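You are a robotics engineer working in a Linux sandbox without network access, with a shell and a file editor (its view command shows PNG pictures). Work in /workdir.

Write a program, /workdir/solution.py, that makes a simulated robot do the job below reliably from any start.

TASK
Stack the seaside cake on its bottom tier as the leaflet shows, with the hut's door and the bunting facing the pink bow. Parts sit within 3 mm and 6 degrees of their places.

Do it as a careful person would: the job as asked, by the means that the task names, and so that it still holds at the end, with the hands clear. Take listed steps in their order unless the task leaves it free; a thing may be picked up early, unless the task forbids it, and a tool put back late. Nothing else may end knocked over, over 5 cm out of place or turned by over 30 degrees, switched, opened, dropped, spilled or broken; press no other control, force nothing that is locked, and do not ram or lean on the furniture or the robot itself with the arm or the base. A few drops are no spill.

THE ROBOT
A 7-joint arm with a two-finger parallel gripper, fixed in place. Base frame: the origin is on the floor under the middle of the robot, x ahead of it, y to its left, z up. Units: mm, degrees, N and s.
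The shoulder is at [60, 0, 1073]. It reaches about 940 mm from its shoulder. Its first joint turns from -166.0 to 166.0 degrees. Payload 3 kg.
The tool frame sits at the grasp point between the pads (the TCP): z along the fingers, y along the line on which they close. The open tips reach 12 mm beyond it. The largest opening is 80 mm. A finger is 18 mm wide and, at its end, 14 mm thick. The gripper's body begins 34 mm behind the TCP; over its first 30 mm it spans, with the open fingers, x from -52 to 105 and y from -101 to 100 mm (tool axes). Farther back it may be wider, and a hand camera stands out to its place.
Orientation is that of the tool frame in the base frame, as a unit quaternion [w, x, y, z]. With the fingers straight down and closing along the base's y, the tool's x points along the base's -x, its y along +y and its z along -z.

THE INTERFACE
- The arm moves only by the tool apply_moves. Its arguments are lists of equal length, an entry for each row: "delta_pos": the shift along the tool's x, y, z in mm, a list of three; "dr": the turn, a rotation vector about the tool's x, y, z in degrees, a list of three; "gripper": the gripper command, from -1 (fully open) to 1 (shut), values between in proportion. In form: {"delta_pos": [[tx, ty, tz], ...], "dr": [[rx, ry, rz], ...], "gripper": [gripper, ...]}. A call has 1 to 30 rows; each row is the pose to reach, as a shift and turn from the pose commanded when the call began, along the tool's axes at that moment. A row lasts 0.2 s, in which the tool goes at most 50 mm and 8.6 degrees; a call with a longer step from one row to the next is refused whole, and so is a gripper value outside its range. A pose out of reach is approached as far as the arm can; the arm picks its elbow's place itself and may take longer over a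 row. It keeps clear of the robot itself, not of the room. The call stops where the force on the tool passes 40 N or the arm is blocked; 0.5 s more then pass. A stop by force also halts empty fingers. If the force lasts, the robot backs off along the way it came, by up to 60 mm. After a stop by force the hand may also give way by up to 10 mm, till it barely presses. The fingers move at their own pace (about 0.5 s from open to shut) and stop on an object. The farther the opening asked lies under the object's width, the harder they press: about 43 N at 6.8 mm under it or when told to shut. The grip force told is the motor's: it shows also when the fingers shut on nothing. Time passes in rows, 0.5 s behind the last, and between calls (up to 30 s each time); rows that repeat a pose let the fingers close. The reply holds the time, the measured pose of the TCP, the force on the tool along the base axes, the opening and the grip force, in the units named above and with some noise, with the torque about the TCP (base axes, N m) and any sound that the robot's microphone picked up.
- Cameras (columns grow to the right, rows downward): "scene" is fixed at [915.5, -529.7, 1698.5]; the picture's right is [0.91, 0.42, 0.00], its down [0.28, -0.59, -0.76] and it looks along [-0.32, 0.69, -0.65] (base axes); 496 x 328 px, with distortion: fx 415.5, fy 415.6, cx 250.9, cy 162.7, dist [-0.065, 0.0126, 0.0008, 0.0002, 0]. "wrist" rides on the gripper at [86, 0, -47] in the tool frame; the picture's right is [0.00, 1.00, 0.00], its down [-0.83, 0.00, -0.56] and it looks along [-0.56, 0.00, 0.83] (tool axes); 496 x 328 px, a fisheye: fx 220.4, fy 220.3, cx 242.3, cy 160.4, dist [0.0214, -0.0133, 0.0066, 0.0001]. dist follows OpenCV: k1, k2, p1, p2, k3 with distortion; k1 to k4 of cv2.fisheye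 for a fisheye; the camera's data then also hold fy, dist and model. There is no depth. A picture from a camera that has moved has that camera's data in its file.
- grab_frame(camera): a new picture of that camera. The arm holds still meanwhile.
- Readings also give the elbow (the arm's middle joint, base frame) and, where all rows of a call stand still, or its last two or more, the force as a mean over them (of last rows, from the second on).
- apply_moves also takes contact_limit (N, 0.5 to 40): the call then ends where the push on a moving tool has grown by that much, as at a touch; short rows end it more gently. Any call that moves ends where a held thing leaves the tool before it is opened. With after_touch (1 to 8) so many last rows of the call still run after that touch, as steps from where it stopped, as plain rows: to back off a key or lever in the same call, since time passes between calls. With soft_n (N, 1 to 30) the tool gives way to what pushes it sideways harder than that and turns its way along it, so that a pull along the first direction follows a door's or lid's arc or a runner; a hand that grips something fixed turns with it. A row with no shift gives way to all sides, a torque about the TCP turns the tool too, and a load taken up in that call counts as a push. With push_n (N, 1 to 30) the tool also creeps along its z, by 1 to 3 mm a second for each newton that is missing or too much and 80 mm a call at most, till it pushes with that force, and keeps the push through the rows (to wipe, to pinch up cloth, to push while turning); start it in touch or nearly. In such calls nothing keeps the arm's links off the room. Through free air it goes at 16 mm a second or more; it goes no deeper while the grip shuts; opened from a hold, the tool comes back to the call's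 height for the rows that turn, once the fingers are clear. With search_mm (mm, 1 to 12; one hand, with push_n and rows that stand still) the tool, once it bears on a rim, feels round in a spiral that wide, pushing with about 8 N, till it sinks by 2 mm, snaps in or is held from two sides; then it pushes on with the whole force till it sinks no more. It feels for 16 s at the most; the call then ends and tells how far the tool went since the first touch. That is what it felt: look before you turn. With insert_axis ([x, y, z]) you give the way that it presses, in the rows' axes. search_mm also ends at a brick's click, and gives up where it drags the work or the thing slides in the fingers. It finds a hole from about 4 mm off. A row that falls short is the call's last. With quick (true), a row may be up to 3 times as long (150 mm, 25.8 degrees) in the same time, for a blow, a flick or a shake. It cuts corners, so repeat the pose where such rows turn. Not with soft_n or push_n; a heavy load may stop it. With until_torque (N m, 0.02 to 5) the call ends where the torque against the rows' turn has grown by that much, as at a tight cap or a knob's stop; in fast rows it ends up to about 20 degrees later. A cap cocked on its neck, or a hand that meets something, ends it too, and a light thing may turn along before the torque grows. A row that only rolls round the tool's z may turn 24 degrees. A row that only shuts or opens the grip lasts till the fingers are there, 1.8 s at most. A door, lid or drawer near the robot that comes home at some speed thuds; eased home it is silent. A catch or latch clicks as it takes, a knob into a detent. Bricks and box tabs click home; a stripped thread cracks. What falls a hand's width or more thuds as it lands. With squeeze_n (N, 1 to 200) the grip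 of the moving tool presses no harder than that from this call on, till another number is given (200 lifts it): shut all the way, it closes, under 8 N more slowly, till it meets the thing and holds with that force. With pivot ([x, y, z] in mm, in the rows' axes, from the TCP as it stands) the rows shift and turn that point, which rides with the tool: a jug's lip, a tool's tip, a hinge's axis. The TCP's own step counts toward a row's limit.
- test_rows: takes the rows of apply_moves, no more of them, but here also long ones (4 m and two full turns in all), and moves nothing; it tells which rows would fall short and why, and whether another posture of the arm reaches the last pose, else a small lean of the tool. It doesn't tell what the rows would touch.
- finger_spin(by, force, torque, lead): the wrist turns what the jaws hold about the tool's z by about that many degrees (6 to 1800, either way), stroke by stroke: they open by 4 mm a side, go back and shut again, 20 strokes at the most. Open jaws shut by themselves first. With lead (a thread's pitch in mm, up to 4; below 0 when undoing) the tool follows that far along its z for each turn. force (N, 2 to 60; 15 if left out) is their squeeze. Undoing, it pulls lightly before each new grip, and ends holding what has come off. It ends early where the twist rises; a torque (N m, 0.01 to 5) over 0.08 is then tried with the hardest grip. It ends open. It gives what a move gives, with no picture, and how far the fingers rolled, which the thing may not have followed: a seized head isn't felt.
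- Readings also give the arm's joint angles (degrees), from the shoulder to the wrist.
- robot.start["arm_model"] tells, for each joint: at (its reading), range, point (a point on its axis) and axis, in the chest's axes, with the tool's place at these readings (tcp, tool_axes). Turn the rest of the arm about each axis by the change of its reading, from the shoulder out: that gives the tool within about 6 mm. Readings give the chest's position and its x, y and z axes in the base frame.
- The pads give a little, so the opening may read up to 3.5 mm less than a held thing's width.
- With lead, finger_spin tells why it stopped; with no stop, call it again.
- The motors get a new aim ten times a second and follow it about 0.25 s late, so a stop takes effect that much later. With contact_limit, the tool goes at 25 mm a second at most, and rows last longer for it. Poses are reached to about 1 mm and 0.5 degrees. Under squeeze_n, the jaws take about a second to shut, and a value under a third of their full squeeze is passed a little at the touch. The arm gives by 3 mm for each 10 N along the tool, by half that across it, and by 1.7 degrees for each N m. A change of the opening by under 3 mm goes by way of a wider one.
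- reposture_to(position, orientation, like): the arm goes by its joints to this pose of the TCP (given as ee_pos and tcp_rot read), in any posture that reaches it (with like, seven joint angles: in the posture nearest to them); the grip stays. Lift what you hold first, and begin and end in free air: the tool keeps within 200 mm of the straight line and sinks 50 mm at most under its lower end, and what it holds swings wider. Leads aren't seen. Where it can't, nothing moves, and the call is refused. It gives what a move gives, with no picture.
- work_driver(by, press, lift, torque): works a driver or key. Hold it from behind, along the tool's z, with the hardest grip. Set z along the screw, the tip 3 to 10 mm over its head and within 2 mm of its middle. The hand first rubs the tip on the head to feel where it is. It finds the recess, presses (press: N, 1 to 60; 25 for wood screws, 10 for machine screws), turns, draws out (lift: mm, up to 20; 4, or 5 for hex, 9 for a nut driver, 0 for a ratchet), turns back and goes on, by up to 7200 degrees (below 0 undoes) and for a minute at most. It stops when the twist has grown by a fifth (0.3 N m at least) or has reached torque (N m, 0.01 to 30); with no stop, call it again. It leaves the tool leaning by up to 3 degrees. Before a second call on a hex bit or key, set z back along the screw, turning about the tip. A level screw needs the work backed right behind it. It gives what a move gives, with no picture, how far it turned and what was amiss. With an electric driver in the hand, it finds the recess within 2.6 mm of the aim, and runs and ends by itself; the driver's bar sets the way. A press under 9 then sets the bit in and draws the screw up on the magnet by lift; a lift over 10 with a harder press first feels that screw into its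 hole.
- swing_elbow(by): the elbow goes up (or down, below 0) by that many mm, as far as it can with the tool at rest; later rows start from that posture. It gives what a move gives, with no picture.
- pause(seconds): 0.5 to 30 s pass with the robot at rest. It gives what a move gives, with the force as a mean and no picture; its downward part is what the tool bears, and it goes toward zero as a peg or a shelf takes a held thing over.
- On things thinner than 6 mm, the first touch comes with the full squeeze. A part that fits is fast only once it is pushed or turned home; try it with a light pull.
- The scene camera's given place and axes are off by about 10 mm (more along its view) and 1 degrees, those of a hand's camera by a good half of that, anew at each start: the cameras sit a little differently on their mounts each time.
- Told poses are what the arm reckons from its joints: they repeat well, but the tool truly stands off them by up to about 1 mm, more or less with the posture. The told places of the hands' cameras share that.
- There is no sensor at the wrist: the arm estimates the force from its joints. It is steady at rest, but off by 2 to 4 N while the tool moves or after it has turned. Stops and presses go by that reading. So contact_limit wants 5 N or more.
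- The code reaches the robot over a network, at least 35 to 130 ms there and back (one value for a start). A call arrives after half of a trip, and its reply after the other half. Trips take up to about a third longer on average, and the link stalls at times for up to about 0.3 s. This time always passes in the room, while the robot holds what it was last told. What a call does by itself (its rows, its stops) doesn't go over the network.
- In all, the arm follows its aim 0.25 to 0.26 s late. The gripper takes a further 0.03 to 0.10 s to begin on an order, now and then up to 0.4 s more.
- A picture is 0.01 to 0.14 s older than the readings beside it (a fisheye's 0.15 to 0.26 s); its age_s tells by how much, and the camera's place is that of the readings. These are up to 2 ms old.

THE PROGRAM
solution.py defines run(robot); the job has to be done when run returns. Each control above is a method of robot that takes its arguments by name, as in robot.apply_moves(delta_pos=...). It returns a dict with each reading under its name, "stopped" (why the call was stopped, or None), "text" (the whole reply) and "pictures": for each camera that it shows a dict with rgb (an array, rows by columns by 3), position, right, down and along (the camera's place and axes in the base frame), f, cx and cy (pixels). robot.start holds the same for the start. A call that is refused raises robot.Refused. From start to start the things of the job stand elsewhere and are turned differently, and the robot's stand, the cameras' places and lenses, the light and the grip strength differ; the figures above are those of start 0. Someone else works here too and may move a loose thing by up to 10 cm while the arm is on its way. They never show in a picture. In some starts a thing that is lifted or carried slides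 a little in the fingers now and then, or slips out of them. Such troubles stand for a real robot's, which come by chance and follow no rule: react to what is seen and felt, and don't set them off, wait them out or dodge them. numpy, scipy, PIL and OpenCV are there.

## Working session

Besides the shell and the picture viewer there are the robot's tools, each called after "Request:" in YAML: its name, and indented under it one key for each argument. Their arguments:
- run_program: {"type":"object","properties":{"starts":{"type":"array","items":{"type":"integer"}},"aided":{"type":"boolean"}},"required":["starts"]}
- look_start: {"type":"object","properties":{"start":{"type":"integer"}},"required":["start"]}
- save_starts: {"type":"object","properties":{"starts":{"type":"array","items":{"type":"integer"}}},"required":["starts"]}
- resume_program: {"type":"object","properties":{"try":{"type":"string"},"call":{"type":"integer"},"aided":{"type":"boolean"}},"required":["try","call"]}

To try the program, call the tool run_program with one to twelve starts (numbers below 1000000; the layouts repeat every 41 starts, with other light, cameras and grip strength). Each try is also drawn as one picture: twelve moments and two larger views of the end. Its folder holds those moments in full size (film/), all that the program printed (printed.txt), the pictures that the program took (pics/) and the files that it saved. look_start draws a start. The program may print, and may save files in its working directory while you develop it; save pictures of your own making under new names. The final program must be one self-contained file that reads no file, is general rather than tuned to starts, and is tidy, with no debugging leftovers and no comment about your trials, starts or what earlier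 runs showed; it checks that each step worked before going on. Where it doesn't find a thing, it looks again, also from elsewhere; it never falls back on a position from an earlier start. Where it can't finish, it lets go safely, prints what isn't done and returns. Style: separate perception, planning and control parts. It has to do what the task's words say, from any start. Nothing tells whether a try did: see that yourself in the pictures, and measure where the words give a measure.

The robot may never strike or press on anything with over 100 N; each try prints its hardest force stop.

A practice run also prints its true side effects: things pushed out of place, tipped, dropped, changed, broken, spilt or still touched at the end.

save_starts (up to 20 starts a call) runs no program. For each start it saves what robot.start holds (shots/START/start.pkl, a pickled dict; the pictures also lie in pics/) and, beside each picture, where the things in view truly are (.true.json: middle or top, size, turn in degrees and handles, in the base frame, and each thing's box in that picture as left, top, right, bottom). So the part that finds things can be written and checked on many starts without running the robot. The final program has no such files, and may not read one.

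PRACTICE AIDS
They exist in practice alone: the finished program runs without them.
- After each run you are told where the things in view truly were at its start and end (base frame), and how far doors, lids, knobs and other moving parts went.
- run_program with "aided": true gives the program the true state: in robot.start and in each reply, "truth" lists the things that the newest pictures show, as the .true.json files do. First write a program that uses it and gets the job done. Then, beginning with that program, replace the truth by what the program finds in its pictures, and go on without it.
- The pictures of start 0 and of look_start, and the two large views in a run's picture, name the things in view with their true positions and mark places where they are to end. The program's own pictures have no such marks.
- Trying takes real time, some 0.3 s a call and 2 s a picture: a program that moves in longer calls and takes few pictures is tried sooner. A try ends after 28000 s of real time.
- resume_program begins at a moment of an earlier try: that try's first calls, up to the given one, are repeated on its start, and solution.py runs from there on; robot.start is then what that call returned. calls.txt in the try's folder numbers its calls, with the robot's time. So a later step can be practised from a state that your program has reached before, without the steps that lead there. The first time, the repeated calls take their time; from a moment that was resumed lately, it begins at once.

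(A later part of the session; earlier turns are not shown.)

Request:
run_program:
  starts: [2000,2003,2006,2010,2013,2017,2020,2024,2027,2031,2034,2038]

```text
start 2000: the program ran to its end; ended at 604 s after 409 calls; force stops 0; side effects: none; picture: runs/070_start2000/film.png
truly, at the start (base frame, mm): bottom tier middle [561.0, 362.0, 780.0], turned 67.0 degrees; cake pillar middle [308.0, 488.0, 801.0], turned -45.0 degrees; cake pillar middle [354.0, 443.0, 801.0], turned -45.0 degrees; cake pillar middle [354.0, 533.0, 801.0], turned -45.0 degrees; cake pillar middle [399.0, 488.0, 801.0], turned -45.0 degrees; separator plate middle [398.0, 681.0, 763.0], turned 162.0 degrees; top tier middle [812.0, 246.0, 796.0], turned -48.0 degrees; beach hut middle [771.0, 455.0, 775.0], turned -159.0 degrees; beach ball middle [700.0, 41.0, 762.0], turned 19.0 degrees; bunting arch middle [729.0, 185.0, 799.0], turned -45.0 degrees
truly, at the end (base frame, mm): bottom tier middle [561.0, 361.0, 780.0], turned 67.0 degrees; cake pillar middle [541.0, 411.0, 839.0], turned 75.0 degrees; cake pillar middle [511.0, 341.0, 839.0], turned 60.0 degrees; cake pillar middle [581.0, 312.0, 839.0], turned 68.0 degrees; separator plate middle [560.0, 362.0, 911.0], turned 67.0 degrees; top tier middle [560.0, 361.0, 957.0], turned 67.0 degrees; beach hut middle [561.0, 362.0, 839.0], turned 67.0 degrees; beach ball middle [587.0, 425.0, 824.0], turned -23.0 degrees; bunting arch middle [561.0, 361.0, 998.0], turned 67.0 degrees
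The cake is stacked.

start 2003: the program ran to its end; ended at 727 s after 440 calls; force stops 0; side effects: none; picture: runs/070_start2003/film.png
truly, at the start (base frame, mm): bottom tier middle [311.0, 553.0, 780.0], turned -55.0 degrees; cake pillar middle [25.0, 629.0, 801.0], turned -45.0 degrees; cake pillar middle [70.0, 584.0, 801.0], turned -45.0 degrees; cake pillar middle [70.0, 675.0, 801.0], turned -45.0 degrees; cake pillar middle [116.0, 629.0, 801.0], turned -45.0 degrees; separator plate middle [152.0, 788.0, 763.0], turned 32.0 degrees; top tier middle [587.0, 348.0, 796.0], turned 126.0 degrees; beach hut middle [403.0, 181.0, 775.0], turned 99.0 degrees; beach ball middle [603.0, 535.0, 762.0], turned 35.0 degrees; bunting arch middle [446.0, 326.0, 799.0], turned -45.0 degrees
truly, at the end (base frame, mm): bottom tier middle [310.0, 553.0, 780.0], turned -56.0 degrees; cake pillar middle [364.0, 543.0, 839.0], turned -56.0 degrees; cake pillar middle [321.0, 606.0, 839.0], turned -59.0 degrees; cake pillar middle [301.0, 500.0, 839.0], turned -55.0 degrees; cake pillar middle [258.0, 563.0, 839.0], turned -54.0 degrees; separator plate middle [311.0, 553.0, 911.0], turned 34.0 degrees; top tier middle [311.0, 552.0, 957.0], turned 124.0 degrees; beach hut middle [311.0, 553.0, 839.0], turned -56.0 degrees; beach ball middle [350.0, 496.0, 824.0], turned -71.0 degrees; bunting arch middle [311.0, 552.0, 998.0], turned -56.0 degrees
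Setback: the beach ball slipped out of the fingers.
Setback: the separator plate slipped out of the fingers.
The cake is stacked.

start 2006: the program ran to its end; ended at 598 s after 389 calls; force stops 0; side effects: none; picture: runs/070_start2006/film.png
truly, at the start (base frame, mm): bottom tier middle [232.0, 652.0, 780.0], turned 35.0 degrees; cake pillar middle [-77.0, 513.0, 801.0], turned 0.0 degrees; cake pillar middle [-13.0, 513.0, 801.0], turned 0.0 degrees; cake pillar middle [-77.0, 577.0, 801.0], turned 0.0 degrees; cake pillar middle [-13.0, 577.0, 801.0], turned 0.0 degrees; separator plate middle [-62.0, 712.0, 763.0], turned 2.0 degrees; top tier middle [576.0, 628.0, 796.0], turned -77.0 degrees; beach hut middle [435.0, 452.0, 775.0], turned 93.0 degrees; beach ball middle [311.0, 467.0, 762.0], turned -29.0 degrees; bunting arch middle [435.0, 596.0, 799.0], turned 0.0 degrees
truly, at the end (base frame, mm): bottom tier middle [232.0, 652.0, 780.0], turned 35.0 degrees; cake pillar middle [285.0, 643.0, 839.0], turned 34.0 degrees; cake pillar middle [223.0, 599.0, 839.0], turned 78.0 degrees; cake pillar middle [179.0, 661.0, 839.0], turned 95.0 degrees; separator plate middle [232.0, 652.0, 911.0], turned 125.0 degrees; top tier middle [231.0, 653.0, 957.0], turned -145.0 degrees; beach hut middle [233.0, 652.0, 839.0], turned 35.0 degrees; bunting arch middle [232.0, 653.0, 997.0], turned 35.0 degrees
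The cake is stacked.

start 2010: the program ran to its end; ended at 730 s after 468 calls; force stops 0; side effects: none; picture: runs/070_start2010/film.png
truly, at the start (base frame, mm): bottom tier middle [595.0, 303.0, 780.0], turned -55.0 degrees; cake pillar middle [308.0, 417.0, 801.0], turned -45.0 degrees; cake pillar middle [354.0, 372.0, 801.0], turned -45.0 degrees; cake pillar middle [354.0, 462.0, 801.0], turned -45.0 degrees; cake pillar middle [399.0, 417.0, 801.0], turned -45.0 degrees; separator plate middle [491.0, 564.0, 763.0], turned 140.0 degrees; top tier middle [908.0, 234.0, 796.0], turned 46.0 degrees; beach hut middle [380.0, 269.0, 775.0], turned 98.0 degrees; beach ball middle [736.0, -36.0, 762.0], turned -107.0 degrees; bunting arch middle [729.0, 114.0, 799.0], turned -45.0 degrees
truly, at the end (base frame, mm): bottom tier middle [594.0, 303.0, 780.0], turned -55.0 degrees; cake pillar middle [647.0, 294.0, 839.0], turned -53.0 degrees; cake pillar middle [541.0, 312.0, 839.0], turned -54.0 degrees; cake pillar middle [585.0, 250.0, 839.0], turned -54.0 degrees; separator plate middle [595.0, 303.0, 911.0], turned -145.0 degrees; top tier middle [594.0, 304.0, 957.0], turned 125.0 degrees; beach hut middle [594.0, 303.0, 839.0], turned -55.0 degrees; beach ball middle [634.0, 247.0, 824.0], turned -100.0 degrees; bunting arch middle [594.0, 304.0, 997.0], turned -55.0 degrees
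Setback: the beach hut isn't where it was.
The cake is stacked.

start 2013: the program ran to its end; ended at 570 s after 381 calls; force stops 0; side effects: none; picture: runs/070_start2013/film.png
truly, at the start (base frame, mm): bottom tier middle [517.0, 326.0, 780.0], turned 160.0 degrees; cake pillar middle [273.0, 453.0, 801.0], turned -45.0 degrees; cake pillar middle [318.0, 407.0, 801.0], turned -45.0 degrees; cake pillar middle [318.0, 498.0, 801.0], turned -45.0 degrees; cake pillar middle [363.0, 453.0, 801.0], turned -45.0 degrees; separator plate middle [340.0, 644.0, 763.0], turned -148.0 degrees; top tier middle [796.0, 205.0, 796.0], turned -50.0 degrees; beach hut middle [732.0, 435.0, 775.0], turned -21.0 degrees; beach ball middle [805.0, 335.0, 762.0], turned 152.0 degrees; bunting arch middle [694.0, 149.0, 799.0], turned -45.0 degrees
truly, at the end (base frame, mm): bottom tier middle [517.0, 326.0, 780.0], turned 160.0 degrees; cake pillar middle [494.0, 374.0, 839.0], turned -148.0 degrees; cake pillar middle [468.0, 303.0, 839.0], turned 159.0 degrees; cake pillar middle [539.0, 277.0, 839.0], turned 175.0 degrees; separator plate middle [517.0, 326.0, 911.0], turned 160.0 degrees; top tier middle [518.0, 326.0, 957.0], turned 160.0 degrees; beach hut middle [517.0, 326.0, 839.0], turned 160.0 degrees; beach ball middle [452.0, 350.0, 824.0], turned 115.0 degrees; bunting arch middle [518.0, 327.0, 998.0], turned 160.0 degrees
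The cake is stacked.

start 2017: the program ran to its end; ended at 618 s after 401 calls; force stops 0; side effects: none; picture: runs/070_start2017/film.png
truly, at the start (base frame, mm): bottom tier middle [503.0, 261.0, 780.0], turned -133.0 degrees; cake pillar middle [237.0, 417.0, 801.0], turned -45.0 degrees; cake pillar middle [283.0, 372.0, 801.0], turned -45.0 degrees; cake pillar middle [283.0, 463.0, 801.0], turned -45.0 degrees; cake pillar middle [328.0, 417.0, 801.0], turned -45.0 degrees; separator plate middle [432.0, 520.0, 763.0], turned -106.0 degrees; top tier middle [731.0, 331.0, 796.0], turned 134.0 degrees; beach hut middle [707.0, 21.0, 775.0], turned 24.0 degrees; beach ball middle [522.0, 21.0, 762.0], turned 171.0 degrees; bunting arch middle [658.0, 114.0, 799.0], turned -45.0 degrees
truly, at the end (base frame, mm): bottom tier middle [502.0, 261.0, 780.0], turned -133.0 degrees; cake pillar middle [501.0, 314.0, 839.0], turned -175.0 degrees; cake pillar middle [448.0, 259.0, 839.0], turned 95.0 degrees; cake pillar middle [504.0, 207.0, 839.0], turned 47.0 degrees; separator plate middle [503.0, 261.0, 911.0], turned -133.0 degrees; top tier middle [502.0, 261.0, 957.0], turned 47.0 degrees; beach ball middle [455.0, 211.0, 824.0], turned 138.0 degrees; bunting arch middle [501.0, 261.0, 998.0], turned -133.0 degrees
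The cake is stacked.

start 2020: the program ran to its end; ended at 618 s after 394 calls; force stops 0; side effects: none; picture: runs/070_start2020/film.png
truly, at the start (base frame, mm): bottom tier middle [636.0, 285.0, 780.0], turned -48.0 degrees; cake pillar middle [379.0, 417.0, 801.0], turned -45.0 degrees; cake pillar middle [424.0, 372.0, 801.0], turned -45.0 degrees; cake pillar middle [424.0, 463.0, 801.0], turned -45.0 degrees; cake pillar middle [469.0, 417.0, 801.0], turned -45.0 degrees; separator plate middle [460.0, 603.0, 763.0], turned -72.0 degrees; top tier middle [910.0, 222.0, 796.0], turned 100.0 degrees; beach hut middle [666.0, 55.0, 775.0], turned 85.0 degrees; beach ball middle [761.0, -21.0, 762.0], turned 88.0 degrees; bunting arch middle [800.0, 114.0, 799.0], turned -45.0 degrees
truly, at the end (base frame, mm): bottom tier middle [636.0, 285.0, 780.0], turned -48.0 degrees; cake pillar middle [639.0, 338.0, 839.0], turned -47.0 degrees; cake pillar middle [582.0, 287.0, 839.0], turned 38.0 degrees; cake pillar middle [633.0, 231.0, 839.0], turned -53.0 degrees; separator plate middle [637.0, 285.0, 911.0], turned 42.0 degrees; top tier middle [636.0, 285.0, 957.0], turned 132.0 degrees; beach hut middle [636.0, 285.0, 839.0], turned -48.0 degrees; beach ball middle [683.0, 234.0, 824.0], turned 146.0 degrees; bunting arch middle [637.0, 286.0, 998.0], turned -48.0 degrees
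The cake is stacked.

start 2024: the program ran to its end; ended at 590 s after 400 calls; force stops 0; side effects: none; picture: runs/070_start2024/film.png
truly, at the start (base frame, mm): bottom tier middle [514.0, 364.0, 780.0], turned -31.0 degrees; cake pillar middle [237.0, 488.0, 801.0], turned -45.0 degrees; cake pillar middle [283.0, 443.0, 801.0], turned -45.0 degrees; cake pillar middle [283.0, 533.0, 801.0], turned -45.0 degrees; cake pillar middle [328.0, 488.0, 801.0], turned -45.0 degrees; separator plate middle [405.0, 623.0, 763.0], turned -17.0 degrees; top tier middle [796.0, 232.0, 796.0], turned 152.0 degrees; beach hut middle [539.0, 137.0, 775.0], turned 138.0 degrees; beach ball middle [747.0, 501.0, 762.0], turned 109.0 degrees; bunting arch middle [658.0, 185.0, 799.0], turned -45.0 degrees
truly, at the end (base frame, mm): bottom tier middle [514.0, 364.0, 780.0], turned -31.0 degrees; cake pillar middle [501.0, 416.0, 839.0], turned 53.0 degrees; cake pillar middle [462.0, 351.0, 839.0], turned 60.0 degrees; cake pillar middle [528.0, 312.0, 839.0], turned 65.0 degrees; separator plate middle [515.0, 364.0, 911.0], turned -31.0 degrees; top tier middle [515.0, 363.0, 957.0], turned 150.0 degrees; beach hut middle [515.0, 364.0, 839.0], turned -31.0 degrees; beach ball middle [574.0, 329.0, 824.0], turned 177.0 degrees; bunting arch middle [516.0, 365.0, 998.0], turned -30.0 degrees
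The cake is stacked.

start 2027: the program ran to its end; ended at 1710 s after 651 calls; force stops 0; side effects: none; picture: runs/070_start2027/film.png
truly, at the start (base frame, mm): bottom tier middle [618.0, 359.0, 780.0], turned 148.0 degrees; cake pillar middle [308.0, 488.0, 801.0], turned -45.0 degrees; cake pillar middle [354.0, 443.0, 801.0], turned -45.0 degrees; cake pillar middle [354.0, 533.0, 801.0], turned -45.0 degrees; cake pillar middle [399.0, 488.0, 801.0], turned -45.0 degrees; separator plate middle [369.0, 684.0, 763.0], turned 119.0 degrees; top tier middle [860.0, 289.0, 796.0], turned 142.0 degrees; beach hut middle [494.0, 222.0, 775.0], turned 178.0 degrees; beach ball middle [778.0, 205.0, 762.0], turned 29.0 degrees; bunting arch middle [729.0, 185.0, 799.0], turned -45.0 degrees
truly, at the end (base frame, mm): bottom tier middle [618.0, 359.0, 780.0], turned 148.0 degrees; cake pillar middle [308.0, 488.0, 801.0], turned -45.0 degrees; cake pillar middle [354.0, 443.0, 801.0], turned -45.0 degrees; cake pillar middle [354.0, 533.0, 801.0], turned -45.0 degrees; cake pillar middle [399.0, 488.0, 801.0], turned -45.0 degrees; separator plate middle [369.0, 684.0, 763.0], turned 119.0 degrees; top tier middle [860.0, 289.0, 796.0], turned 142.0 degrees; beach hut middle [411.0, 303.0, 766.0], turned -150.0 degrees; beach ball middle [778.0, 205.0, 762.0], turned 29.0 degrees; bunting arch middle [729.0, 185.0, 799.0], turned -45.0 degrees
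Setback: the beach hut isn't where it was.
Not done: beach hut, beach ball, cake pillar, cake pillar, cake pillar, cake pillar, separator plate, top tier, bunting arch.

start 2031: the program ran to its end; ended at 795 s after 473 calls; force stops 0; side effects: none; picture: runs/070_start2031/film.png
truly, at the start (base frame, mm): bottom tier middle [543.0, 309.0, 780.0], turned 154.0 degrees; cake pillar middle [238.0, 417.0, 801.0], turned -45.0 degrees; cake pillar middle [283.0, 372.0, 801.0], turned -45.0 degrees; cake pillar middle [283.0, 462.0, 801.0], turned -45.0 degrees; cake pillar middle [328.0, 417.0, 801.0], turned -45.0 degrees; separator plate middle [385.0, 543.0, 763.0], turned -39.0 degrees; top tier middle [791.0, 149.0, 796.0], turned 173.0 degrees; beach hut middle [621.0, -48.0, 775.0], turned 160.0 degrees; beach ball middle [782.0, 2.0, 762.0], turned -125.0 degrees; bunting arch middle [658.0, 114.0, 799.0], turned -45.0 degrees
truly, at the end (base frame, mm): bottom tier middle [542.0, 308.0, 780.0], turned 154.0 degrees; cake pillar middle [491.0, 291.0, 839.0], turned 162.0 degrees; cake pillar middle [559.0, 258.0, 839.0], turned -173.0 degrees; separator plate middle [542.0, 309.0, 911.0], turned -116.0 degrees; top tier middle [542.0, 309.0, 957.0], turned -26.0 degrees; beach hut middle [542.0, 309.0, 839.0], turned 154.0 degrees; beach ball middle [480.0, 339.0, 824.0], turned -71.0 degrees; bunting arch middle [542.0, 308.0, 998.0], turned 154.0 degrees
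Setback: the cake pillar slipped out of the fingers.
Setback: the cake pillar slipped out of the fingers.
Setback: the cake pillar slipped out of the fingers.
The cake is stacked.

start 2034: the program ran to its end; ended at 675 s after 458 calls; force stops 0; side effects: none; picture: runs/070_start2034/film.png
truly, at the start (base frame, mm): bottom tier middle [225.0, 666.0, 780.0], turned 0.0 degrees; cake pillar middle [-27.0, 563.0, 801.0], turned 0.0 degrees; cake pillar middle [37.0, 563.0, 801.0], turned 0.0 degrees; cake pillar middle [-27.0, 627.0, 801.0], turned 0.0 degrees; cake pillar middle [37.0, 627.0, 801.0], turned 0.0 degrees; separator plate middle [-4.0, 785.0, 763.0], turned 92.0 degrees; top tier middle [411.0, 752.0, 796.0], turned 166.0 degrees; beach hut middle [439.0, 477.0, 760.0], turned 106.0 degrees; beach ball middle [291.0, 515.0, 762.0], turned -50.0 degrees; bunting arch middle [485.0, 646.0, 799.0], turned 0.0 degrees
truly, at the end (base frame, mm): bottom tier middle [227.0, 665.0, 780.0], turned 0.0 degrees; cake pillar middle [189.0, 703.0, 839.0], turned 2.0 degrees; cake pillar middle [189.0, 627.0, 839.0], turned 89.0 degrees; cake pillar middle [264.0, 627.0, 839.0], turned 14.0 degrees; separator plate middle [227.0, 665.0, 911.0], turned 90.0 degrees; top tier middle [227.0, 665.0, 957.0], turned -180.0 degrees; beach hut middle [227.0, 665.0, 839.0], turned 0.0 degrees; beach ball middle [295.0, 665.0, 824.0], turned -91.0 degrees; bunting arch middle [227.0, 667.0, 997.0], turned 0.0 degrees
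Setback: the separator plate slipped out of the fingers.
Setback: the separator plate slipped out of the fingers.
The cake is stacked.

start 2038: the program ran to its end; ended at 617 s after 419 calls; force stops 0; side effects: none; picture: runs/070_start2038/film.png
truly, at the start (base frame, mm): bottom tier middle [216.0, 510.0, 780.0], turned 61.0 degrees; cake pillar middle [-27.0, 463.0, 801.0], turned 0.0 degrees; cake pillar middle [37.0, 463.0, 801.0], turned 0.0 degrees; cake pillar middle [-27.0, 527.0, 801.0], turned 0.0 degrees; cake pillar middle [37.0, 527.0, 801.0], turned 0.0 degrees; separator plate middle [-39.0, 676.0, 763.0], turned 179.0 degrees; top tier middle [382.0, 750.0, 796.0], turned 130.0 degrees; beach hut middle [423.0, 403.0, 775.0], turned 102.0 degrees; beach ball middle [518.0, 399.0, 762.0], turned -138.0 degrees; bunting arch middle [485.0, 546.0, 799.0], turned 0.0 degrees
truly, at the end (base frame, mm): bottom tier middle [216.0, 509.0, 780.0], turned 61.0 degrees; cake pillar middle [267.0, 524.0, 839.0], turned 64.0 degrees; cake pillar middle [231.0, 457.0, 839.0], turned 54.0 degrees; cake pillar middle [164.0, 494.0, 839.0], turned 58.0 degrees; separator plate middle [215.0, 509.0, 911.0], turned -29.0 degrees; top tier middle [215.0, 508.0, 957.0], turned -119.0 degrees; beach hut middle [216.0, 510.0, 839.0], turned 61.0 degrees; beach ball middle [249.0, 570.0, 824.0], turned 152.0 degrees; bunting arch middle [215.0, 508.0, 998.0], turned 61.0 degrees
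Setback: the cake pillar slipped out of the fingers.
The cake is stacked.
```

View /workdir/runs/070_start2027/film.png

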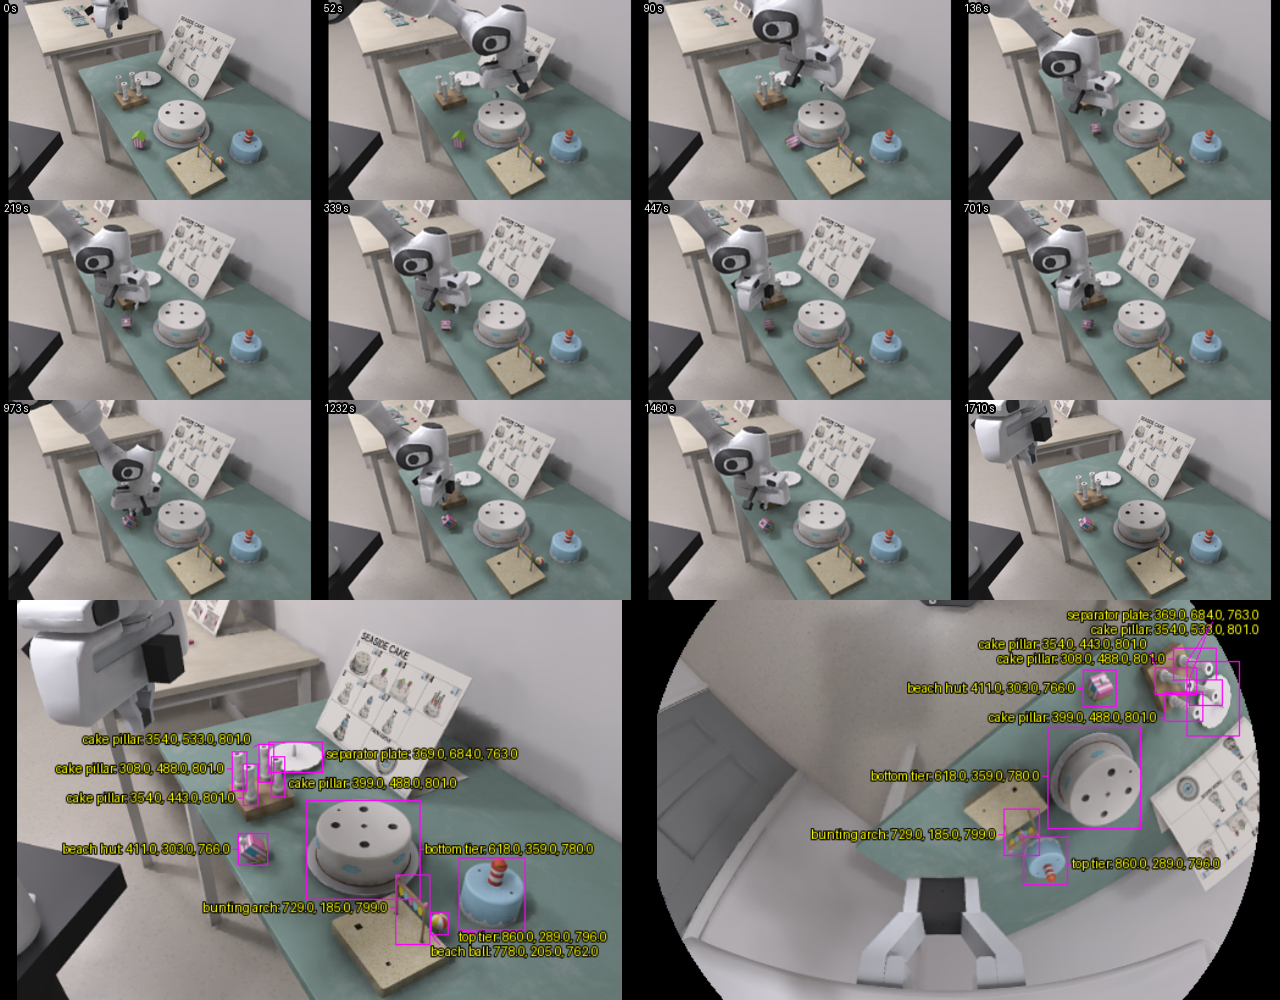

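```bash
cd /workdir; ls runs/070_start2027; ls runs/070_start2027/pics | wc -l; head -150 runs/070_start2027/calls.txt | cut -c1-170 | tail -100
```

```text
calls.txt
film
film.png
pics
printed.txt
solution.py
180
51 85.7 s grab_frame
52 88.8 s apply_moves
53 89.7 s reposture_to
54 90.5 s apply_moves
55 90.7 s grab_frame
56 92.1 s apply_moves
57 94.2 s apply_moves
58 95.0 s reposture_to
59 95.9 s apply_moves
60 96.0 s grab_frame
61 99.5 s apply_moves
62 100.7 s reposture_to
63 101.6 s apply_moves
64 101.7 s grab_frame
65 110.8 s apply_moves
66 112.6 s apply_moves
67 113.7 s reposture_to
68 116.2 s apply_moves
69 122.4 s apply_moves
70 123.5 s apply_moves
71 125.3 s apply_moves
72 126.9 s apply_moves
73 129.3 s apply_moves
74 130.2 s reposture_to
75 131.0 s apply_moves
76 131.2 s grab_frame
77 134.4 s apply_moves
78 135.5 s reposture_to
79 136.4 s apply_moves
80 136.5 s grab_frame
81 153.0 s apply_moves
82 155.3 s apply_moves
83 156.6 s reposture_to
84 159.2 s apply_moves
85 162.3 s apply_moves
86 163.3 s apply_moves
87 165.2 s apply_moves
88 166.6 s apply_moves
89 169.2 s apply_moves
90 170.5 s reposture_to
91 171.3 s apply_moves
92 171.5 s grab_frame
93 174.8 s apply_moves
94 175.8 s reposture_to
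95 176.6 s apply_moves
96 176.8 s grab_frame
97 195.8 s apply_moves
98 198.6 s apply_moves
99 199.4 s reposture_to
100 202.1 s apply_moves
101 204.1 s apply_moves
102 205.2 s apply_moves
103 207.0 s apply_moves
104 208.4 s apply_moves
105 211.6 s apply_moves
106 212.5 s reposture_to
107 213.3 s apply_moves
108 213.5 s grab_frame
109 216.8 s apply_moves
110 217.9 s reposture_to
111 218.7 s apply_moves
112 218.8 s grab_frame
113 237.7 s apply_moves
114 240.0 s apply_moves
115 241.1 s reposture_to
116 243.7 s apply_moves
117 245.8 s apply_moves
118 246.8 s apply_moves
119 248.7 s apply_moves
120 250.1 s apply_moves
121 252.8 s apply_moves
122 254.0 s reposture_to
123 254.8 s apply_moves
124 254.9 s grab_frame
125 258.3 s apply_moves
126 259.3 s reposture_to
127 260.2 s apply_moves
128 260.3 s grab_frame
129 277.9 s apply_moves
130 283.4 s apply_moves
131 284.4 s reposture_to
132 287.0 s apply_moves
133 289.0 s apply_moves
134 290.1 s apply_moves
135 291.9 s apply_moves
136 293.4 s apply_moves
137 296.7 s apply_moves
138 297.6 s reposture_to
139 298.5 s apply_moves
140 298.6 s grab_frame
141 301.9 s apply_moves
142 302.9 s reposture_to
143 303.8 s apply_moves
144 303.9 s grab_frame
145 321.8 s apply_moves
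146 325.7 s apply_moves
147 326.9 s reposture_to
148 329.6 s apply_moves
149 331.6 s apply_moves
150 332.7 s apply_moves
```

```bash
cd /workdir; cat src/f_plan.py
```

```text
# ----------------------------------------------------------------------------
# Planning: postures, clearance, routes and grasps
# ----------------------------------------------------------------------------

class Kinematics:
    """The arm's joints as the robot describes them; works on stacks of postures."""

    def __init__(self, start):
        model = start["arm_model"]
        chest = shift(*start["chest position"])
        chest[:3, :3] = np.array(start["chest axes"]).T
        self.zero = np.array(model["at"])
        self.low, self.high = np.array(model["range"]).T + [[10], [-10]]
        self.low[4], self.high[4] = -110, 110  # no flipped wrist
        self.allow_straight(elbow=False, wrist=False)
        self.points = carry(chest, np.array(model["point"]))
        self.axes = unit(np.array(model["axis"]) @ chest[:3, :3].T)
        tool = shift(*model["tcp"])
        tool[:3, :3] = Rotation.from_matrix(np.array(model["tool_axes"]).T).as_matrix()
        self.tool = chest @ tool
        self.shoulder = self.points[0]

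    def allow_straight(self, elbow, wrist):
        """Sets whether these joints may be stretched all but straight."""
        self.low[3], self.low[5] = 31 if elbow else 42, -15 if wrist else 12

    def forward(self, joints):
        """Tool poses, and a point on each joint's axis and that axis."""
        count = len(joints)
        rot, pos = np.tile(np.eye(3), (count, 1, 1)), np.zeros((count, 3))
        points, axes = np.empty((count, 7, 3)), np.empty((count, 7, 3))
        angles = np.radians(joints - self.zero)[:, :, None, None]
        for i, (point, axis) in enumerate(zip(self.points, self.axes)):
            points[:, i], axes[:, i] = rot @ point + pos, rot @ axis
            cross = np.cross(np.eye(3), axis)
            rot = rot @ (np.eye(3) + np.sin(angles[:, i]) * cross + (1 - np.cos(angles[:, i])) * cross @ cross)
            pos = points[:, i] - rot @ point
        links = np.tile(np.eye(4), (count, 1, 1))
        links[:, :3, :3], links[:, :3, 3] = rot, pos
        return links @ self.tool, points, axes

    def _first_guess(self, poses):
        joints = np.tile([0.0, 15, 0, 95, 0, 70, 0], (len(poses), 1))
        joints[:, 0] = heading((poses[:, :3, 3] - 200 * poses[:, :3, 2] - self.shoulder).T)
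        across = np.einsum("nij,ni->jn", self.forward(joints)[0][:, :3, :3], poses[:, :3, 0])
        joints[:, 6] = heading(across)
        return joints

    def solve(self, poses, seeds=None):
        """Postures with the elbow up (or near the seeds), and how many degrees each has to spare."""
        joints = self._first_guess(poses) if seeds is None else np.array(seeds, float)
        free, busy = [0, 1, 3, 4, 5, 6], np.arange(len(poses))
        for _ in range(30):
            tools, points, axes = self.forward(joints[busy])
            turns = Rotation.from_matrix(poses[busy, :3, :3] @ np.swapaxes(tools[:, :3, :3], 1, 2)).as_rotvec()
            misses = np.c_[(poses[busy, :3, 3] - tools[:, :3, 3]) / 300, turns]
            slopes = np.concatenate([np.cross(axes, tools[:, None, :3, 3] - points) / 300, axes], -1)[:, free]
            steps = np.linalg.solve(slopes @ np.swapaxes(slopes, 1, 2) + 1e-3 * np.eye(6), slopes @ misses[..., None])
            steps = np.degrees(steps[..., 0])
            joints[np.ix_(busy, free)] += steps / np.maximum(1, np.abs(steps).max(1, keepdims=True) / 20)
            joints[:, 3] = np.maximum(joints[:, 3], self.low[3] - 8)
            busy = busy[np.abs(misses).max(1) > 1e-4]
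            if not len(busy):
                break
        if seeds is None:
            middle = (self.low[6] + self.high[6]) / 2
            joints[:, 6] = middle + wrap(joints[:, 6] - middle)
        spare = np.minimum(joints - self.low, self.high - joints).min(1)
        spare[busy] = -90
        return joints, spare


def shell(step, *clouds):
    """Points some step apart on the convex hull of the clouds, its corners among them."""
    hull = ConvexHull(np.vstack(clouds))
    faces = hull.points[hull.simplices]
    count = int(2 * np.ptp(hull.points, axis=0).max() / step)
    shares = np.array([(i, j, count - i - j) for i in range(count + 1) for j in range(count + 1 - i)]) / count
    points = (shares @ faces).reshape(-1, 3)
    points = points[np.argsort(-np.linalg.norm(points - points.mean(0), axis=1))]
    return points[np.unique(points // step, axis=0, return_index=True)[1]]


# The hand in the tool's frame: body, box on its back, camera, the camera's stalk, handle and wrist.
HAND_POINTS = np.vstack([
    shell(7, box((-21, 21), (-99, 99), (-34,)), box((-23, 23), (-102, 102), (-44,)),
          box((-32, 32), (-104, 104), (-100,))),
    shell(7, box((-52, -28), (-17, 17), (-84, -45))), shell(7, box((72, 108), (-16, 16), (-88, -46))),
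    shell(9, box((28,), (-7, 7), (-100, -82)), box((75,), (-7, 7), (-84, -66))),
    shell(12, box((-37, 37), (-90, 0), (-152, -108)), box((-10, 10), (104,), (-128, -100))),
    shell(12, circle(47, (0, 0, -102)), circle(47, (0, 0, -160)), circle(54, (0, 0, -175)), circle(54, (0, 0, -290)))])
FINGER_POINTS = np.vstack([shell(4, box((-9, 9), (0, 14), (-8, 12))),
                           shell(4, box((-9, 9), (6, 15), (-8,)), box((-11, 11), (12, 27), (-34, -25)))])
# The forearm from the wrist's middle, with z along it and y along the wrist's hinge.
FOREARM_OFFSET = 80.0
FOREARM_POINTS = shell(14, sphere(58, (0, 0, 0)), sphere(54, (0, FOREARM_OFFSET, 0)),
                       sphere(62, (0, 0, -250)), sphere(62, (0, 0, -340)))
MAST, MAST_ROOM = np.array([-135.0, 175.0]), 90.0  # the mast on the robot's own stand, and the berth to give it


def finger_points(opening):
    one = FINGER_POINTS + Y * opening / 2
    return np.vstack([one, one * (1, -1, 1)])


def jaw_room(width):
    """How far the jaws open to come round a part of this width."""
    return min(width + 20, 80)


class Relief:
    """How high the table and the things on it reach, over a grid round the robot."""
    CELL, CELLS = 2.0, 1200

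    def __init__(self, table, things):
        self.table, self.heights = table, np.full((self.CELLS, self.CELLS), table, np.float32)
        self._grown = {}
        for thing in things:
            for solid in thing.kind.shape.solids:
                self._add(solid, thing.pose)

    def _cells(self, points):
        return np.clip(np.rint(points[..., :2] / self.CELL).astype(int) + self.CELLS // 2, 0, self.CELLS - 1)

    def _add(self, solid, pose):
        cells = self._cells(carry(pose, solid.corners))
        window = tuple(map(slice, np.maximum(cells.min(0) - 1, 0), np.minimum(cells.max(0) + 2, self.CELLS)))
        places = (np.moveaxis(np.mgrid[window], 0, -1) - self.CELLS // 2) * self.CELL
        planes = solid.planes @ inverse(pose)
        rise = np.where(np.abs(planes[:, 2]) < 1e-4, 1e-4, planes[:, 2])
        levels = -(places @ planes[:, :2].T + planes[:, 3] - 1.0) / rise
        top, bottom = levels[..., rise > 0].min(-1), levels[..., rise < 0].max(-1)
        self.heights[window] = np.maximum(self.heights[window], np.where(top > bottom, top - 1.0, 0))

    def gaps(self, points, around=0.0):
        """How far the points are above all that stands within a distance of them."""
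        if around not in self._grown:
            size = 2 * round(around / self.CELL) + 1
            self._grown[around] = cv2.dilate(self.heights, cv2.getStructuringElement(cv2.MORPH_ELLIPSE, (size, size)))
        cells = self._cells(points)
        return points[..., 2] - self._grown[around][cells[..., 0], cells[..., 1]]


@dataclass(eq=False)
class Seat:
    """A part's place in the cake, given in the frame of the base that bears it."""
    kind: Kind
    tier: Thing
    base: Thing
    local: np.ndarray
    filled: Thing = None

    @property
    def depth(self):
        return self.kind.peg

    @property
    def pose(self):
        return nearest_turn(self.base.pose, self.tier.pose, self.base.kind.period) @ self.local

    def poses(self):
        return [self.pose @ turn(Z, angle) for angle in np.arange(0, 360, self.kind.period)]

    def holds(self, thing):
        off = difference(self.pose, nearest_turn(thing.pose, self.pose, self.kind.period))
        any_turn = self.kind in (BALL, PILLAR)
        return np.linalg.norm(off[:3]) < 4 and np.linalg.norm(off[3:5]) < 6 and (any_turn or abs(off[5]) < 5)


@dataclass(eq=False)
class Rest:
    """A place where a part can be left for a while, and how deep it sinks in there."""
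    kind: Kind
    pose: np.ndarray
    depth: float
    base = None

    def poses(self):
        return [self.pose]


def leeway(seat):
    """How far above its place a part may be let go."""
    return 1 if seat.depth else 5


def recipe(scene):
    """The leaflet's places, in the order of its steps."""
    bases = [scene.tier, *scene.all(PLATE), *scene.all(TOP_TIER)]
    return [Seat(kind, scene.tier, base, local) for base in bases for kind, local in base.kind.sockets]


def crowding(relief, shoulder, point):
    """How hard it is to work at a point: for what stands round it, and for its distance."""
    around = np.vstack([circle(radius, point) for radius in (30, 60, 90, 120)])
    heights = np.minimum(point[2] - relief.gaps(around) - relief.table, 100)
    return heights.mean() + max(0, np.linalg.norm((point - shoulder)[:2]) - 680) / 5


def free_spots(scene, thing, shoulder):
    """Places on the table with room for the thing, the easiest first."""
    relief, ticks = scene.relief(thing), np.arange(-600, 601, 40)
    spots = box(ticks, ticks, (0,)) + scene.tier.pose[:3, 3]
    edge = 100 if thing.kind in (PILLAR, TOP_TIER, PLATE) else 70
    spots = spots[(scene.beyond_table(spots) < -edge) & (relief.gaps(spots, thing.kind.shape.radius + 15) > -3)]
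    return np.array(sorted(spots, key=lambda spot: crowding(relief, shoulder, spot))[:60])


def spare_holes(scene, thing):
    """The free pillar holes, as places where a part with a short peg can wait."""
    relief, peg = scene.relief(thing), thing.kind.peg
    holes = [scene.tier.pose @ shift(x, y, TIER_TOP - peg) for x, y in PILLAR_HOLES]
    return [hole for hole in holes if relief.gaps(hole[:3, 3], 20) > -peg - 3]


def upright_rests(kind, places, depth):
    """Groups of rests, a group for each place, at which the part stands turned any way."""
    return [[Rest(kind, place @ turn(Z, angle), depth) for angle in ALL_ROUND] for place in places]


def lying_rests(thing, spots):
    """Rests at which the part lies on the table, on the side that is lowest now."""
    flat = swing(thing.pose[:3, :3] @ nearest_rest(thing.kind, thing.pose), Z) @ shift(*-thing.middle) @ thing.pose
    flat = shift(z=-carry(flat, thing.kind.shape.corners)[:, 2].min()) @ flat
    return [Rest(thing.kind, shift(*spot) @ turn(Z, angle) @ flat, 0) for spot in spots for angle in range(0, 360, 30)]


def holds_from_above(thing, table):
    """The thing's grips that keep the hand above it and off the table, each with its whole cost; cheapest first."""
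    kind = thing.kind
    spin = turn(Z, heading(thing.pose[2, :2]) if kind in ROUND and thing.tilt > 3 else 0)
    if kind is BALL:
        spin = spin @ shift(z=BALL_MIDDLE) @ turn(Y, thing.tilt) @ shift(z=-BALL_MIDDLE)
    offered = FALLEN_ARCH_GRIPS if thing.flat else kind.grips
    holds = spin @ np.array([grip.pose for grip in offered])
    tools, leans = thing.pose @ holds, angle_between(holds[:, :3, 2], -Z)
    askew = np.abs(holds[:, 2, 1]) * (kind is BALL)  # a finger would near the ball's stick
    costs = [grip.cost for grip in offered] + leans / 10 + 20 * np.abs(tools[:, 2, 1]) + 10 * askew
    usable = (tools[:, 2, 2] < -0.3) & (askew < 0.6) & (carry(tools, HAND_POINTS[::9])[..., 2].min(1) > table + 5)
    return [Grip(holds[i], offered[i].width, costs[i]) for i in np.argsort(costs) if usable[i]]


def keeps_off(frames, body, relief, margin):
    """At which of the frames the body's points stay a margin away from everything."""
    free = np.ones(len(frames), bool)
    for stride in (45, 9, 1):
        free[free] = relief.gaps(carry(frames[free], body[::stride]), max(margin, 4)).min(1, initial=np.inf) > margin
    return free


def hand_clear(tools, relief, opening, margin):
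    free = keeps_off(tools, finger_points(opening), relief, margin / 2 if margin < 20 else margin)
    free[free] = keeps_off(tools[free], HAND_POINTS, relief, margin)
    return free


def room_to_let_go(tool, relief, width):
    """Whether the hand touches nothing as it opens at this pose and draws back."""
    tools = np.array([tool @ shift(z=-back) for back in (0, 15, 30, 45)])
    return relief.gaps(carry(tools, np.vstack([HAND_POINTS, finger_points(width + 10)]))).min() > 0


def shoves(scene, thing, relief):
    """Shifts along which the thing can slide without meeting anything; none if it is in a hole or up on the cake."""
    shape, found = thing.kind.shape, []
    points = carry(thing.pose, shape.skin - 3 * shape.skin_normals)  # shrunk, for it may touch its neighbours
    if np.percentile(relief.gaps(points), 2) < -8 or points[:, 2].min() > scene.table + 40:
        return found
    for angle, length in itertools.product(ALL_ROUND, (20, 40, 70, 105, 140)):
        shove = length * turn(Z, angle)[:3, 0]
        passed = np.linspace(points, points + shove, length // 10 + 1)
        if relief.gaps(passed[1:]).min() > -3 and scene.beyond_table(passed[-1]).max() < -18 \
                and scene.beyond_table((thing.middle + shove)[None])[0] < -45:
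            found.append(shove)
    return found


def pushers(thing, shove):
    """Poses from which the shut fingers can give the thing that shove, and how unwelcome each is."""
    points, way = carry(thing.pose, thing.kind.shape.skin) - thing.middle, unit(shove)
    across, floor, starts, costs = np.cross(Z, way), points[:, 2].min(), [], []
    asides = np.array([0, -0.3, 0.3, -0.6, 0.6]) * thing.kind.shape.radius
    for height, aside in itertools.product((3,) if thing.flat else (4, 14, 30, 68), asides):
        met = points[(np.abs(points @ across - aside) < 10) & (points[:, 2] > floor + height + 3 * (not thing.flat))]
        along = np.sort(met @ way)
        for rear in along[np.diff(along, prepend=-np.inf) > 35] if len(met) > 3 else []:
            starts.append(thing.middle + (rear - 19) * way + aside * across + (floor + height + 12) * Z)
            costs.append(height / 10 + abs(aside) / 3)
    attitudes = box(ALL_ROUND, range(-60, 61, 15), (0, -15, 15))
    tools = np.array([tool_pose((0, 0, (abs(lean) + 2 * abs(roll)) / 12), azimuth, lean) @ turn(X, roll)
                      for azimuth, lean, roll in attitudes])
    tools = np.array([shift(*start) @ tools for start in starts]).reshape(-1, 4, 4)
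    return tools, np.add.outer(costs, np.abs(attitudes[:, 1:]).sum(1) / 10).ravel()


def draggers(thing, relief, shoulder):
    """Poses from which the shut fingers can be pressed on the thing's level top, and how unwelcome each is."""
    inwards, spots, costs = unit((shoulder - thing.middle) * (1, 1, 0)), [], []
< truncated lines 301-327 >
...nts[4] + FOREARM_OFFSET * axes[5]
        if not heading(forearm - elbow) > heading(MAST - elbow[:2]) > 0:
            near = self.mast_gaps(joints[None])[0] < MAST_ROOM + 30
            return [self._between(joints, joints - (12, 0, 0, 0, 0, 0, 0))] if near else []
        away = joints + (30, 0, 0, -20, 0, 0, 0)
        stations = np.array([joints, away, (*away[:3], 50, *away[4:]), (away[0], -40, 0, 50, 0, 30, away[6]),
                             (45, -20, 0, 125, 0, 70, 45)])
        return [self._between(start, goal) for start, goal in zip(stations, stations[1:])]

    def clear(self, joints, relief, opening, margin, load=None, mast_room=MAST_ROOM):
        """Which postures keep the hand, its load and the forearm a margin away from everything."""
        tools, points, axes = self.kinematics.forward(joints)
        forearms = np.tile(np.eye(4), (len(joints), 1, 1))
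        forearms[:, :3] = np.stack([np.cross(axes[:, 5], axes[:, 4]), axes[:, 5], axes[:, 4], points[:, 4]], -1)
        free = hand_clear(tools, relief, opening, margin) & keeps_off(forearms, FOREARM_POINTS, relief, max(margin, 12))
        free &= self.mast_gaps(joints) > mast_room
        return free if load is None else free & keeps_off(tools, load, relief, margin)

    def rate(self, poses, relief, opening, moves=()):
        """A cost for working at each pose; infinite where it can't be done.

        moves: pairs of a motion in the base frame and one in the tool's that must be possible from there too.
        """
        costs, live = np.full(len(poses), np.inf), np.flatnonzero(hand_clear(poses, relief, opening, 4))
        if not len(live):
            return costs
        joints, spare = self.kinematics.solve(poses[live])
        for before, after in [(np.eye(4), np.eye(4)), *moves]:
            live, joints, spare = live[spare > 0], joints[spare > 0], spare[spare > 0]
            if not len(live):
                return costs
            moved, left = self.kinematics.solve(before @ poses[live] @ after, joints)
            spare = np.where(self.clear(moved, relief, opening, 4), np.minimum(spare, left), -90)
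        tight = sum(~self.clear(joints, relief, opening, margin) * 1.5 for margin in (8, 14))
        costs[live] = np.where(spare > 0, tight + np.maximum(0, 20 - spare) / 8, np.inf)
        return costs

    def viewpoint(self, poses, costs, relief):
        """The cheapest of these poses that is in reach and in free air, or None."""
        joints, spare = self.kinematics.solve(poses)
        costs = np.where((spare > 3) & self.clear(joints, relief, 80, 24), costs, np.inf)
        return poses[costs.argmin()] if np.isfinite(costs.min()) else None

    def overview(self, azimuth, reach, height, lean, relief):
        """A pose near the wished one, which is given by its azimuth, distance and height from the shoulder."""
        changes = box(range(-12, 13, 4), (0, 60, 120), (0, 60, 120))
        poses = [tool_pose(self.kinematics.shoulder + out * turn(Z, aside)[:3, 0] + up * Z, aside, lean)
                 for aside, out, up in changes + (azimuth, reach, height)]
        return self.viewpoint(np.array(poses), np.abs(changes) @ (1 / 4, 1 / 50, 1 / 50), relief)

    def close_view(self, mount, target, wish, relief, screens):
        """A pose from which the camera has a clear sight of the target, near a wished (azimuth, lean, distance)."""
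        changes = box(range(-60, 61, 12), range(-24, 25, 12), (0, 40, 90, 160))
        poses = np.array([tool_pose((0, 0, 0), azimuth, lean) for azimuth, lean, _ in changes + wish])
        cameras, distances = poses @ mount, changes[:, 2:] + wish[2]
        eyes = target - distances * cameras[:, :3, 2]
        poses[:, :3, 3] = eyes - cameras[:, :3, 3]
        hidden = np.mean([screens.gaps(np.linspace(target, eyes, 30)[3:], room).min(0) < 0 for room in (4, 16)], 0)
        return self.viewpoint(poses, np.abs(changes) @ (1 / 12, 1 / 12, 1 / 40) + 6 * hidden, relief)

    def placings(self, holds, seats, relief, width):
        """For each hold (the tool's pose in the part's frame): the least cost of seating it, the seat and the pose."""
        kind = seats[0].kind
        options = [(seat, pose) for seat in seats for pose in seat.poses()]
        tools = shift(z=leeway(seats[0])) @ np.array([pose for _, pose in options])[None] @ holds[:, None]
        moves = [(np.eye(4), shift(z=-45)), (shift(z=seats[0].depth + 30), np.eye(4))]
        if kind is PLATE and seats[0].base:
            moves += [(seats[0].pose @ turn(Z, angle) @ inverse(seats[0].pose), np.eye(4)) for angle in (-45, 45)]
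        costs = self.rate(tools.reshape(-1, 4, 4), relief, width + 10, moves).reshape(len(holds), -1)
        if seats[0].base:
            costs -= [np.linalg.norm(pose[:3, 3] - self.kinematics.shoulder) / 30 for _, pose in options]
            costs += 7 * np.maximum(-holds[:, 2, :1] - 0.3, 0)  # a camera under the hand can't look into the hole
        if kind is ARCH:  # it looks alike from behind, but keeps its front if it can
            costs[:, 1:] += 30
        return [(row.min(), *options[row.argmin()]) for row in costs]

    def takings(self, grips, poses, relief):
        """The cost of taking a part with each grip (columns) from each of the poses (rows)."""
        costs, widths = np.zeros((len(poses), len(grips))), np.array([grip.width for grip in grips])
        moves = [(np.eye(4), shift(z=-self.APPROACH)), (shift(z=45), np.eye(4))]
        for width in set(widths):
            tools = np.array(poses)[:, None] @ np.array([grip.pose for grip in grips if grip.width == width])
            rated = self.rate(tools.reshape(-1, 4, 4), relief, jaw_room(width), moves)
            costs[:, widths == width] = rated.reshape(len(poses), -1)
        return costs + [grip.cost for grip in grips]

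    def grasps(self, thing, relief):
        """The grips with which the thing can be taken, cheapest first."""
        grips = holds_from_above(thing, relief.table)
        costs = self.takings(grips, [thing.pose], relief)[0]
        return [Grip(grips[i].pose, grips[i].width, costs[i]) for i in np.argsort(costs) if np.isfinite(costs[i])]

    def grasp_for(self, grips, seats, relief):
        """The best of the grips that also serves to seat the part, or None."""
        size = max(2, 600 // sum(len(seat.poses()) for seat in seats))
        for batch in (grips[first:first + size] for first in range(0, len(grips), size)):
            holds, width = np.array([grip.pose for grip in batch]), max(grip.width for grip in batch)
            rated = self.placings(holds, seats, relief, width)
            totals = [grip.cost + cost for grip, (cost, _, _) in zip(batch, rated)]
            if np.isfinite(min(totals)):
                return batch[np.argmin(totals)]
        return None

    def transfer(self, scene, thing, seats):
        """A grip for the thing (or None), and the groups of places to try with it, one after another.

        Where no grip serves for the seats, it serves for a rest from which they are one or two more grips away.
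        """
        kind, relief = thing.kind, scene.relief(thing)
        self.kinematics.allow_straight(elbow=False, wrist=thing.flat)  # a flat part needs the hand leant far out
        if not self.grasps(thing, relief) and np.linalg.norm(thing.middle - self.kinematics.shoulder) > self.EASY_REACH:
            self.kinematics.allow_straight(elbow=True, wrist=True)
        grips, spots = self.grasps(thing, relief), free_spots(scene, thing, self.kinematics.shoulder)
        back = [Rest(kind, thing.pose, max(0, -relief.gaps(carry(thing.pose, kind.shape.corners)).min()))]
        on_table = upright_rests(kind, [shift(*spot) for spot in spots[spread_out(spots[:30], 6)]], 0)
        in_holes = upright_rests(kind, spare_holes(scene, thing), kind.peg) if kind in (HUT, BALL) else []
        stands = on_table if kind in (PLATE, TOP_TIER) else in_holes
        lying = self._handiest(lying_rests(thing, spots), relief) if grips and thing.tilt > 45 else []
        goals = []
        for group in [seats, *stands, *lying] if grips else []:
            grip = self.grasp_for(grips, group, relief)
            if grip or group in stands:
                onward = group is seats or self._leads_to(goals, group[0], relief)
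                if grip and onward:
                    return grip, [group, back, *in_holes, *lying, *on_table]
                goals += [group] * onward
            goals = goals or [seats]
        return None, []

    def _handiest(self, rests, relief):
        """Those lying rests, each as a group, from which the part can best be taken so as to stand it up."""
        probes = holds_from_above(Thing(rests[0].kind, rests[0].pose), relief.table)[:32:4]
        costs = self.takings(probes, [rest.pose for rest in rests], relief).min(1)
        return [[rests[i]] for i in np.argsort(costs, kind="stable")[:60] if np.isfinite(costs[i])]

    def _leads_to(self, goals, rest, relief):
        grips = self.grasps(Thing(rest.kind, rest.pose), relief)
        return any(self.grasp_for(grips, goal, relief) for goal in goals)

    def blocker(self, scene, thing, loose):
        """Of the loose parts that can stand on the table, the one that bars the most grips on the thing, or None."""
        others = [other for other in loose if other.kind in (BALL, PLATE, TOP_TIER) and other is not thing]
        return max([None, *others], key=lambda other: len(self.grasps(thing, scene.relief(thing, other))))

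    def clearing(self, scene, blocker, thing):
        """A grip (or None) and the places to try for setting a part down nearby, but well away from the thing."""
        spots = free_spots(scene, blocker, self.kinematics.shoulder)
        ways, gaps = (np.linalg.norm(spots - each.middle, axis=1) for each in (blocker, thing))
        groups = upright_rests(blocker.kind, [shift(*spot) for spot in spots[np.lexsort((ways, gaps < 250))[:3]]], 0)
        return self.transfer(scene, blocker, [rest for group in groups for rest in group])

    def rake(self, scene, thing):
        """A stroke of the shut fingers that brings a thing into the open or into reach, or None.

        It is given by its start, its shift, and whether the fingers bear on the thing's top rather than push its side.
        """
        others, everything, shoulder = scene.relief(thing), scene.relief(), self.kinematics.shoulder
        grips, distance = holds_from_above(thing, scene.table), np.linalg.norm(thing.middle - shoulder)
        options = [shove for shove in shoves(scene, thing, others)
                   if np.linalg.norm(thing.middle + shove - shoulder) < max(self.EASY_REACH, distance - 10)]
        if not options:
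            return None
        rolls = thing.kind in ROUND and thing.tilt > 45
        takings = self.takings(grips[::len(grips) // 80 + 1], [shift(*shove) @ thing.pose for shove in options], others)
        costs = -8 * np.log(np.isfinite(takings).sum(1) + 0.1)
        costs += [crowding(others, shoulder, thing.middle + shove) + np.linalg.norm(shove) / 30
                  + 8 * rolls * np.linalg.norm(np.cross(thing.pose[:3, 2], unit(shove))) for shove in options]
        drags = [draggers(thing, everything, shoulder)] if distance > self.EASY_REACH - 50 and not rolls else []
        for shove in np.array(options)[np.argsort(costs)]:
            for starts in [pushers(thing, shove), *drags]:
                on_top = any(starts is drag for drag in drags)
                stroke = shove if on_top else shove + 7 * unit(shove)
                start = self._best_start(*starts, stroke, everything, others)
                if start is not None:
                    return start, stroke, on_top
        return None

    def _best_start(self, tools, costs, stroke, everything, others):
        """The cheapest of these poses that the hand can be lowered to and make the stroke from, or None."""
        usable = hand_clear(shift(*stroke) @ tools, others, 0, 4)
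        tools, costs = tools[usable], costs[usable]
        costs += self.rate(tools, everything, 0, [(shift(z=45), np.eye(4))])
        tools, costs = tools[np.isfinite(costs)], costs[np.isfinite(costs)]
        moves = [(shift(*stroke * share), np.eye(4)) for share in (0.25, 0.5, 0.75, 1)]
        costs += self.rate(tools, others, 0, [*moves, (shift(*stroke + 45 * Z), np.eye(4))])
        return tools[costs.argmin()] if np.isfinite(costs).any() else None

    def route(self, start, goal, relief, opening, load=None):
        """Postures from start to goal that rise as far as is needed to pass over things; None if there is no way."""
        def free(postures, margin):
            return self.clear(postures, relief, opening, margin, load, mast_room)

        mast_room = min(MAST_ROOM, self.mast_gaps(np.array([start, goal])).min() - 15)
        pairs = itertools.product(self._exits(start, free), self._exits(goal, free))
        for (_, first), (_, second) in sorted(pairs, key=lambda pair: pair[0][0] + pair[1][0]):
            middle = self._between(first, second)
            if free(middle, 20).all():
                return np.vstack([self._between(start, first), middle[1:], self._between(second, goal)[1:]])
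        return None

    def elbow_stages(self, start, goal):
        """Postures by way of which the elbow is swung; in one long swing the tool would sag far from its pose."""
        first, middle, last = self.kinematics.forward(np.linspace(start, goal, 3))[0][:, :3, 3]
        sag = np.linalg.norm(middle - (first + last) / 2)
        return np.linspace(start, goal, int(np.sqrt(sag / 5)) + 2)[1:]

    def _exits(self, joints, free):
        """Postures in free air above a posture, each with its distance."""
        tool = self.kinematics.forward(joints[None])[0][0]
        inwards = unit((self.kinematics.shoulder - tool[:3, 3]) * (1, 1, 0))
        rises, pulls = (0, 25, 50, 80, 120, 170, 230, 300), (0, 0.3, 0.8)
        offsets = np.unique([rise * (Z + pull * inwards) for rise in rises for pull in pulls], axis=0)
        raised, spare = self.kinematics.solve(np.array([shift(*offset) @ tool for offset in offsets]),
                                              np.tile(joints, (len(offsets), 1)))
        usable = (spare > min(0, spare[np.argmin(offsets[:, 2])]) - 4) & free(raised, 20)
        return [(np.linalg.norm(offset), posture) for offset, posture in zip(offsets[usable], raised[usable])
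                if not offset[:2].any() or free(self._between(joints, posture)[1:], 8).all()]

    def _between(self, start, goal):
        """Postures along a straight way of the joints, some 20 mm or 4 degrees of the tool apart."""
        tools = self.kinematics.forward(np.linspace(start, goal, 9))[0]
        steps = np.array([difference(a, b) for a, b in zip(tools, tools[1:])])
        longest = max(np.linalg.norm(steps[:, :3], axis=1).max() / 22, np.linalg.norm(steps[:, 3:], axis=1).max() / 4)
        return np.linspace(start, goal, int(np.ceil(8 * longest - 0.01)) + 1)
```

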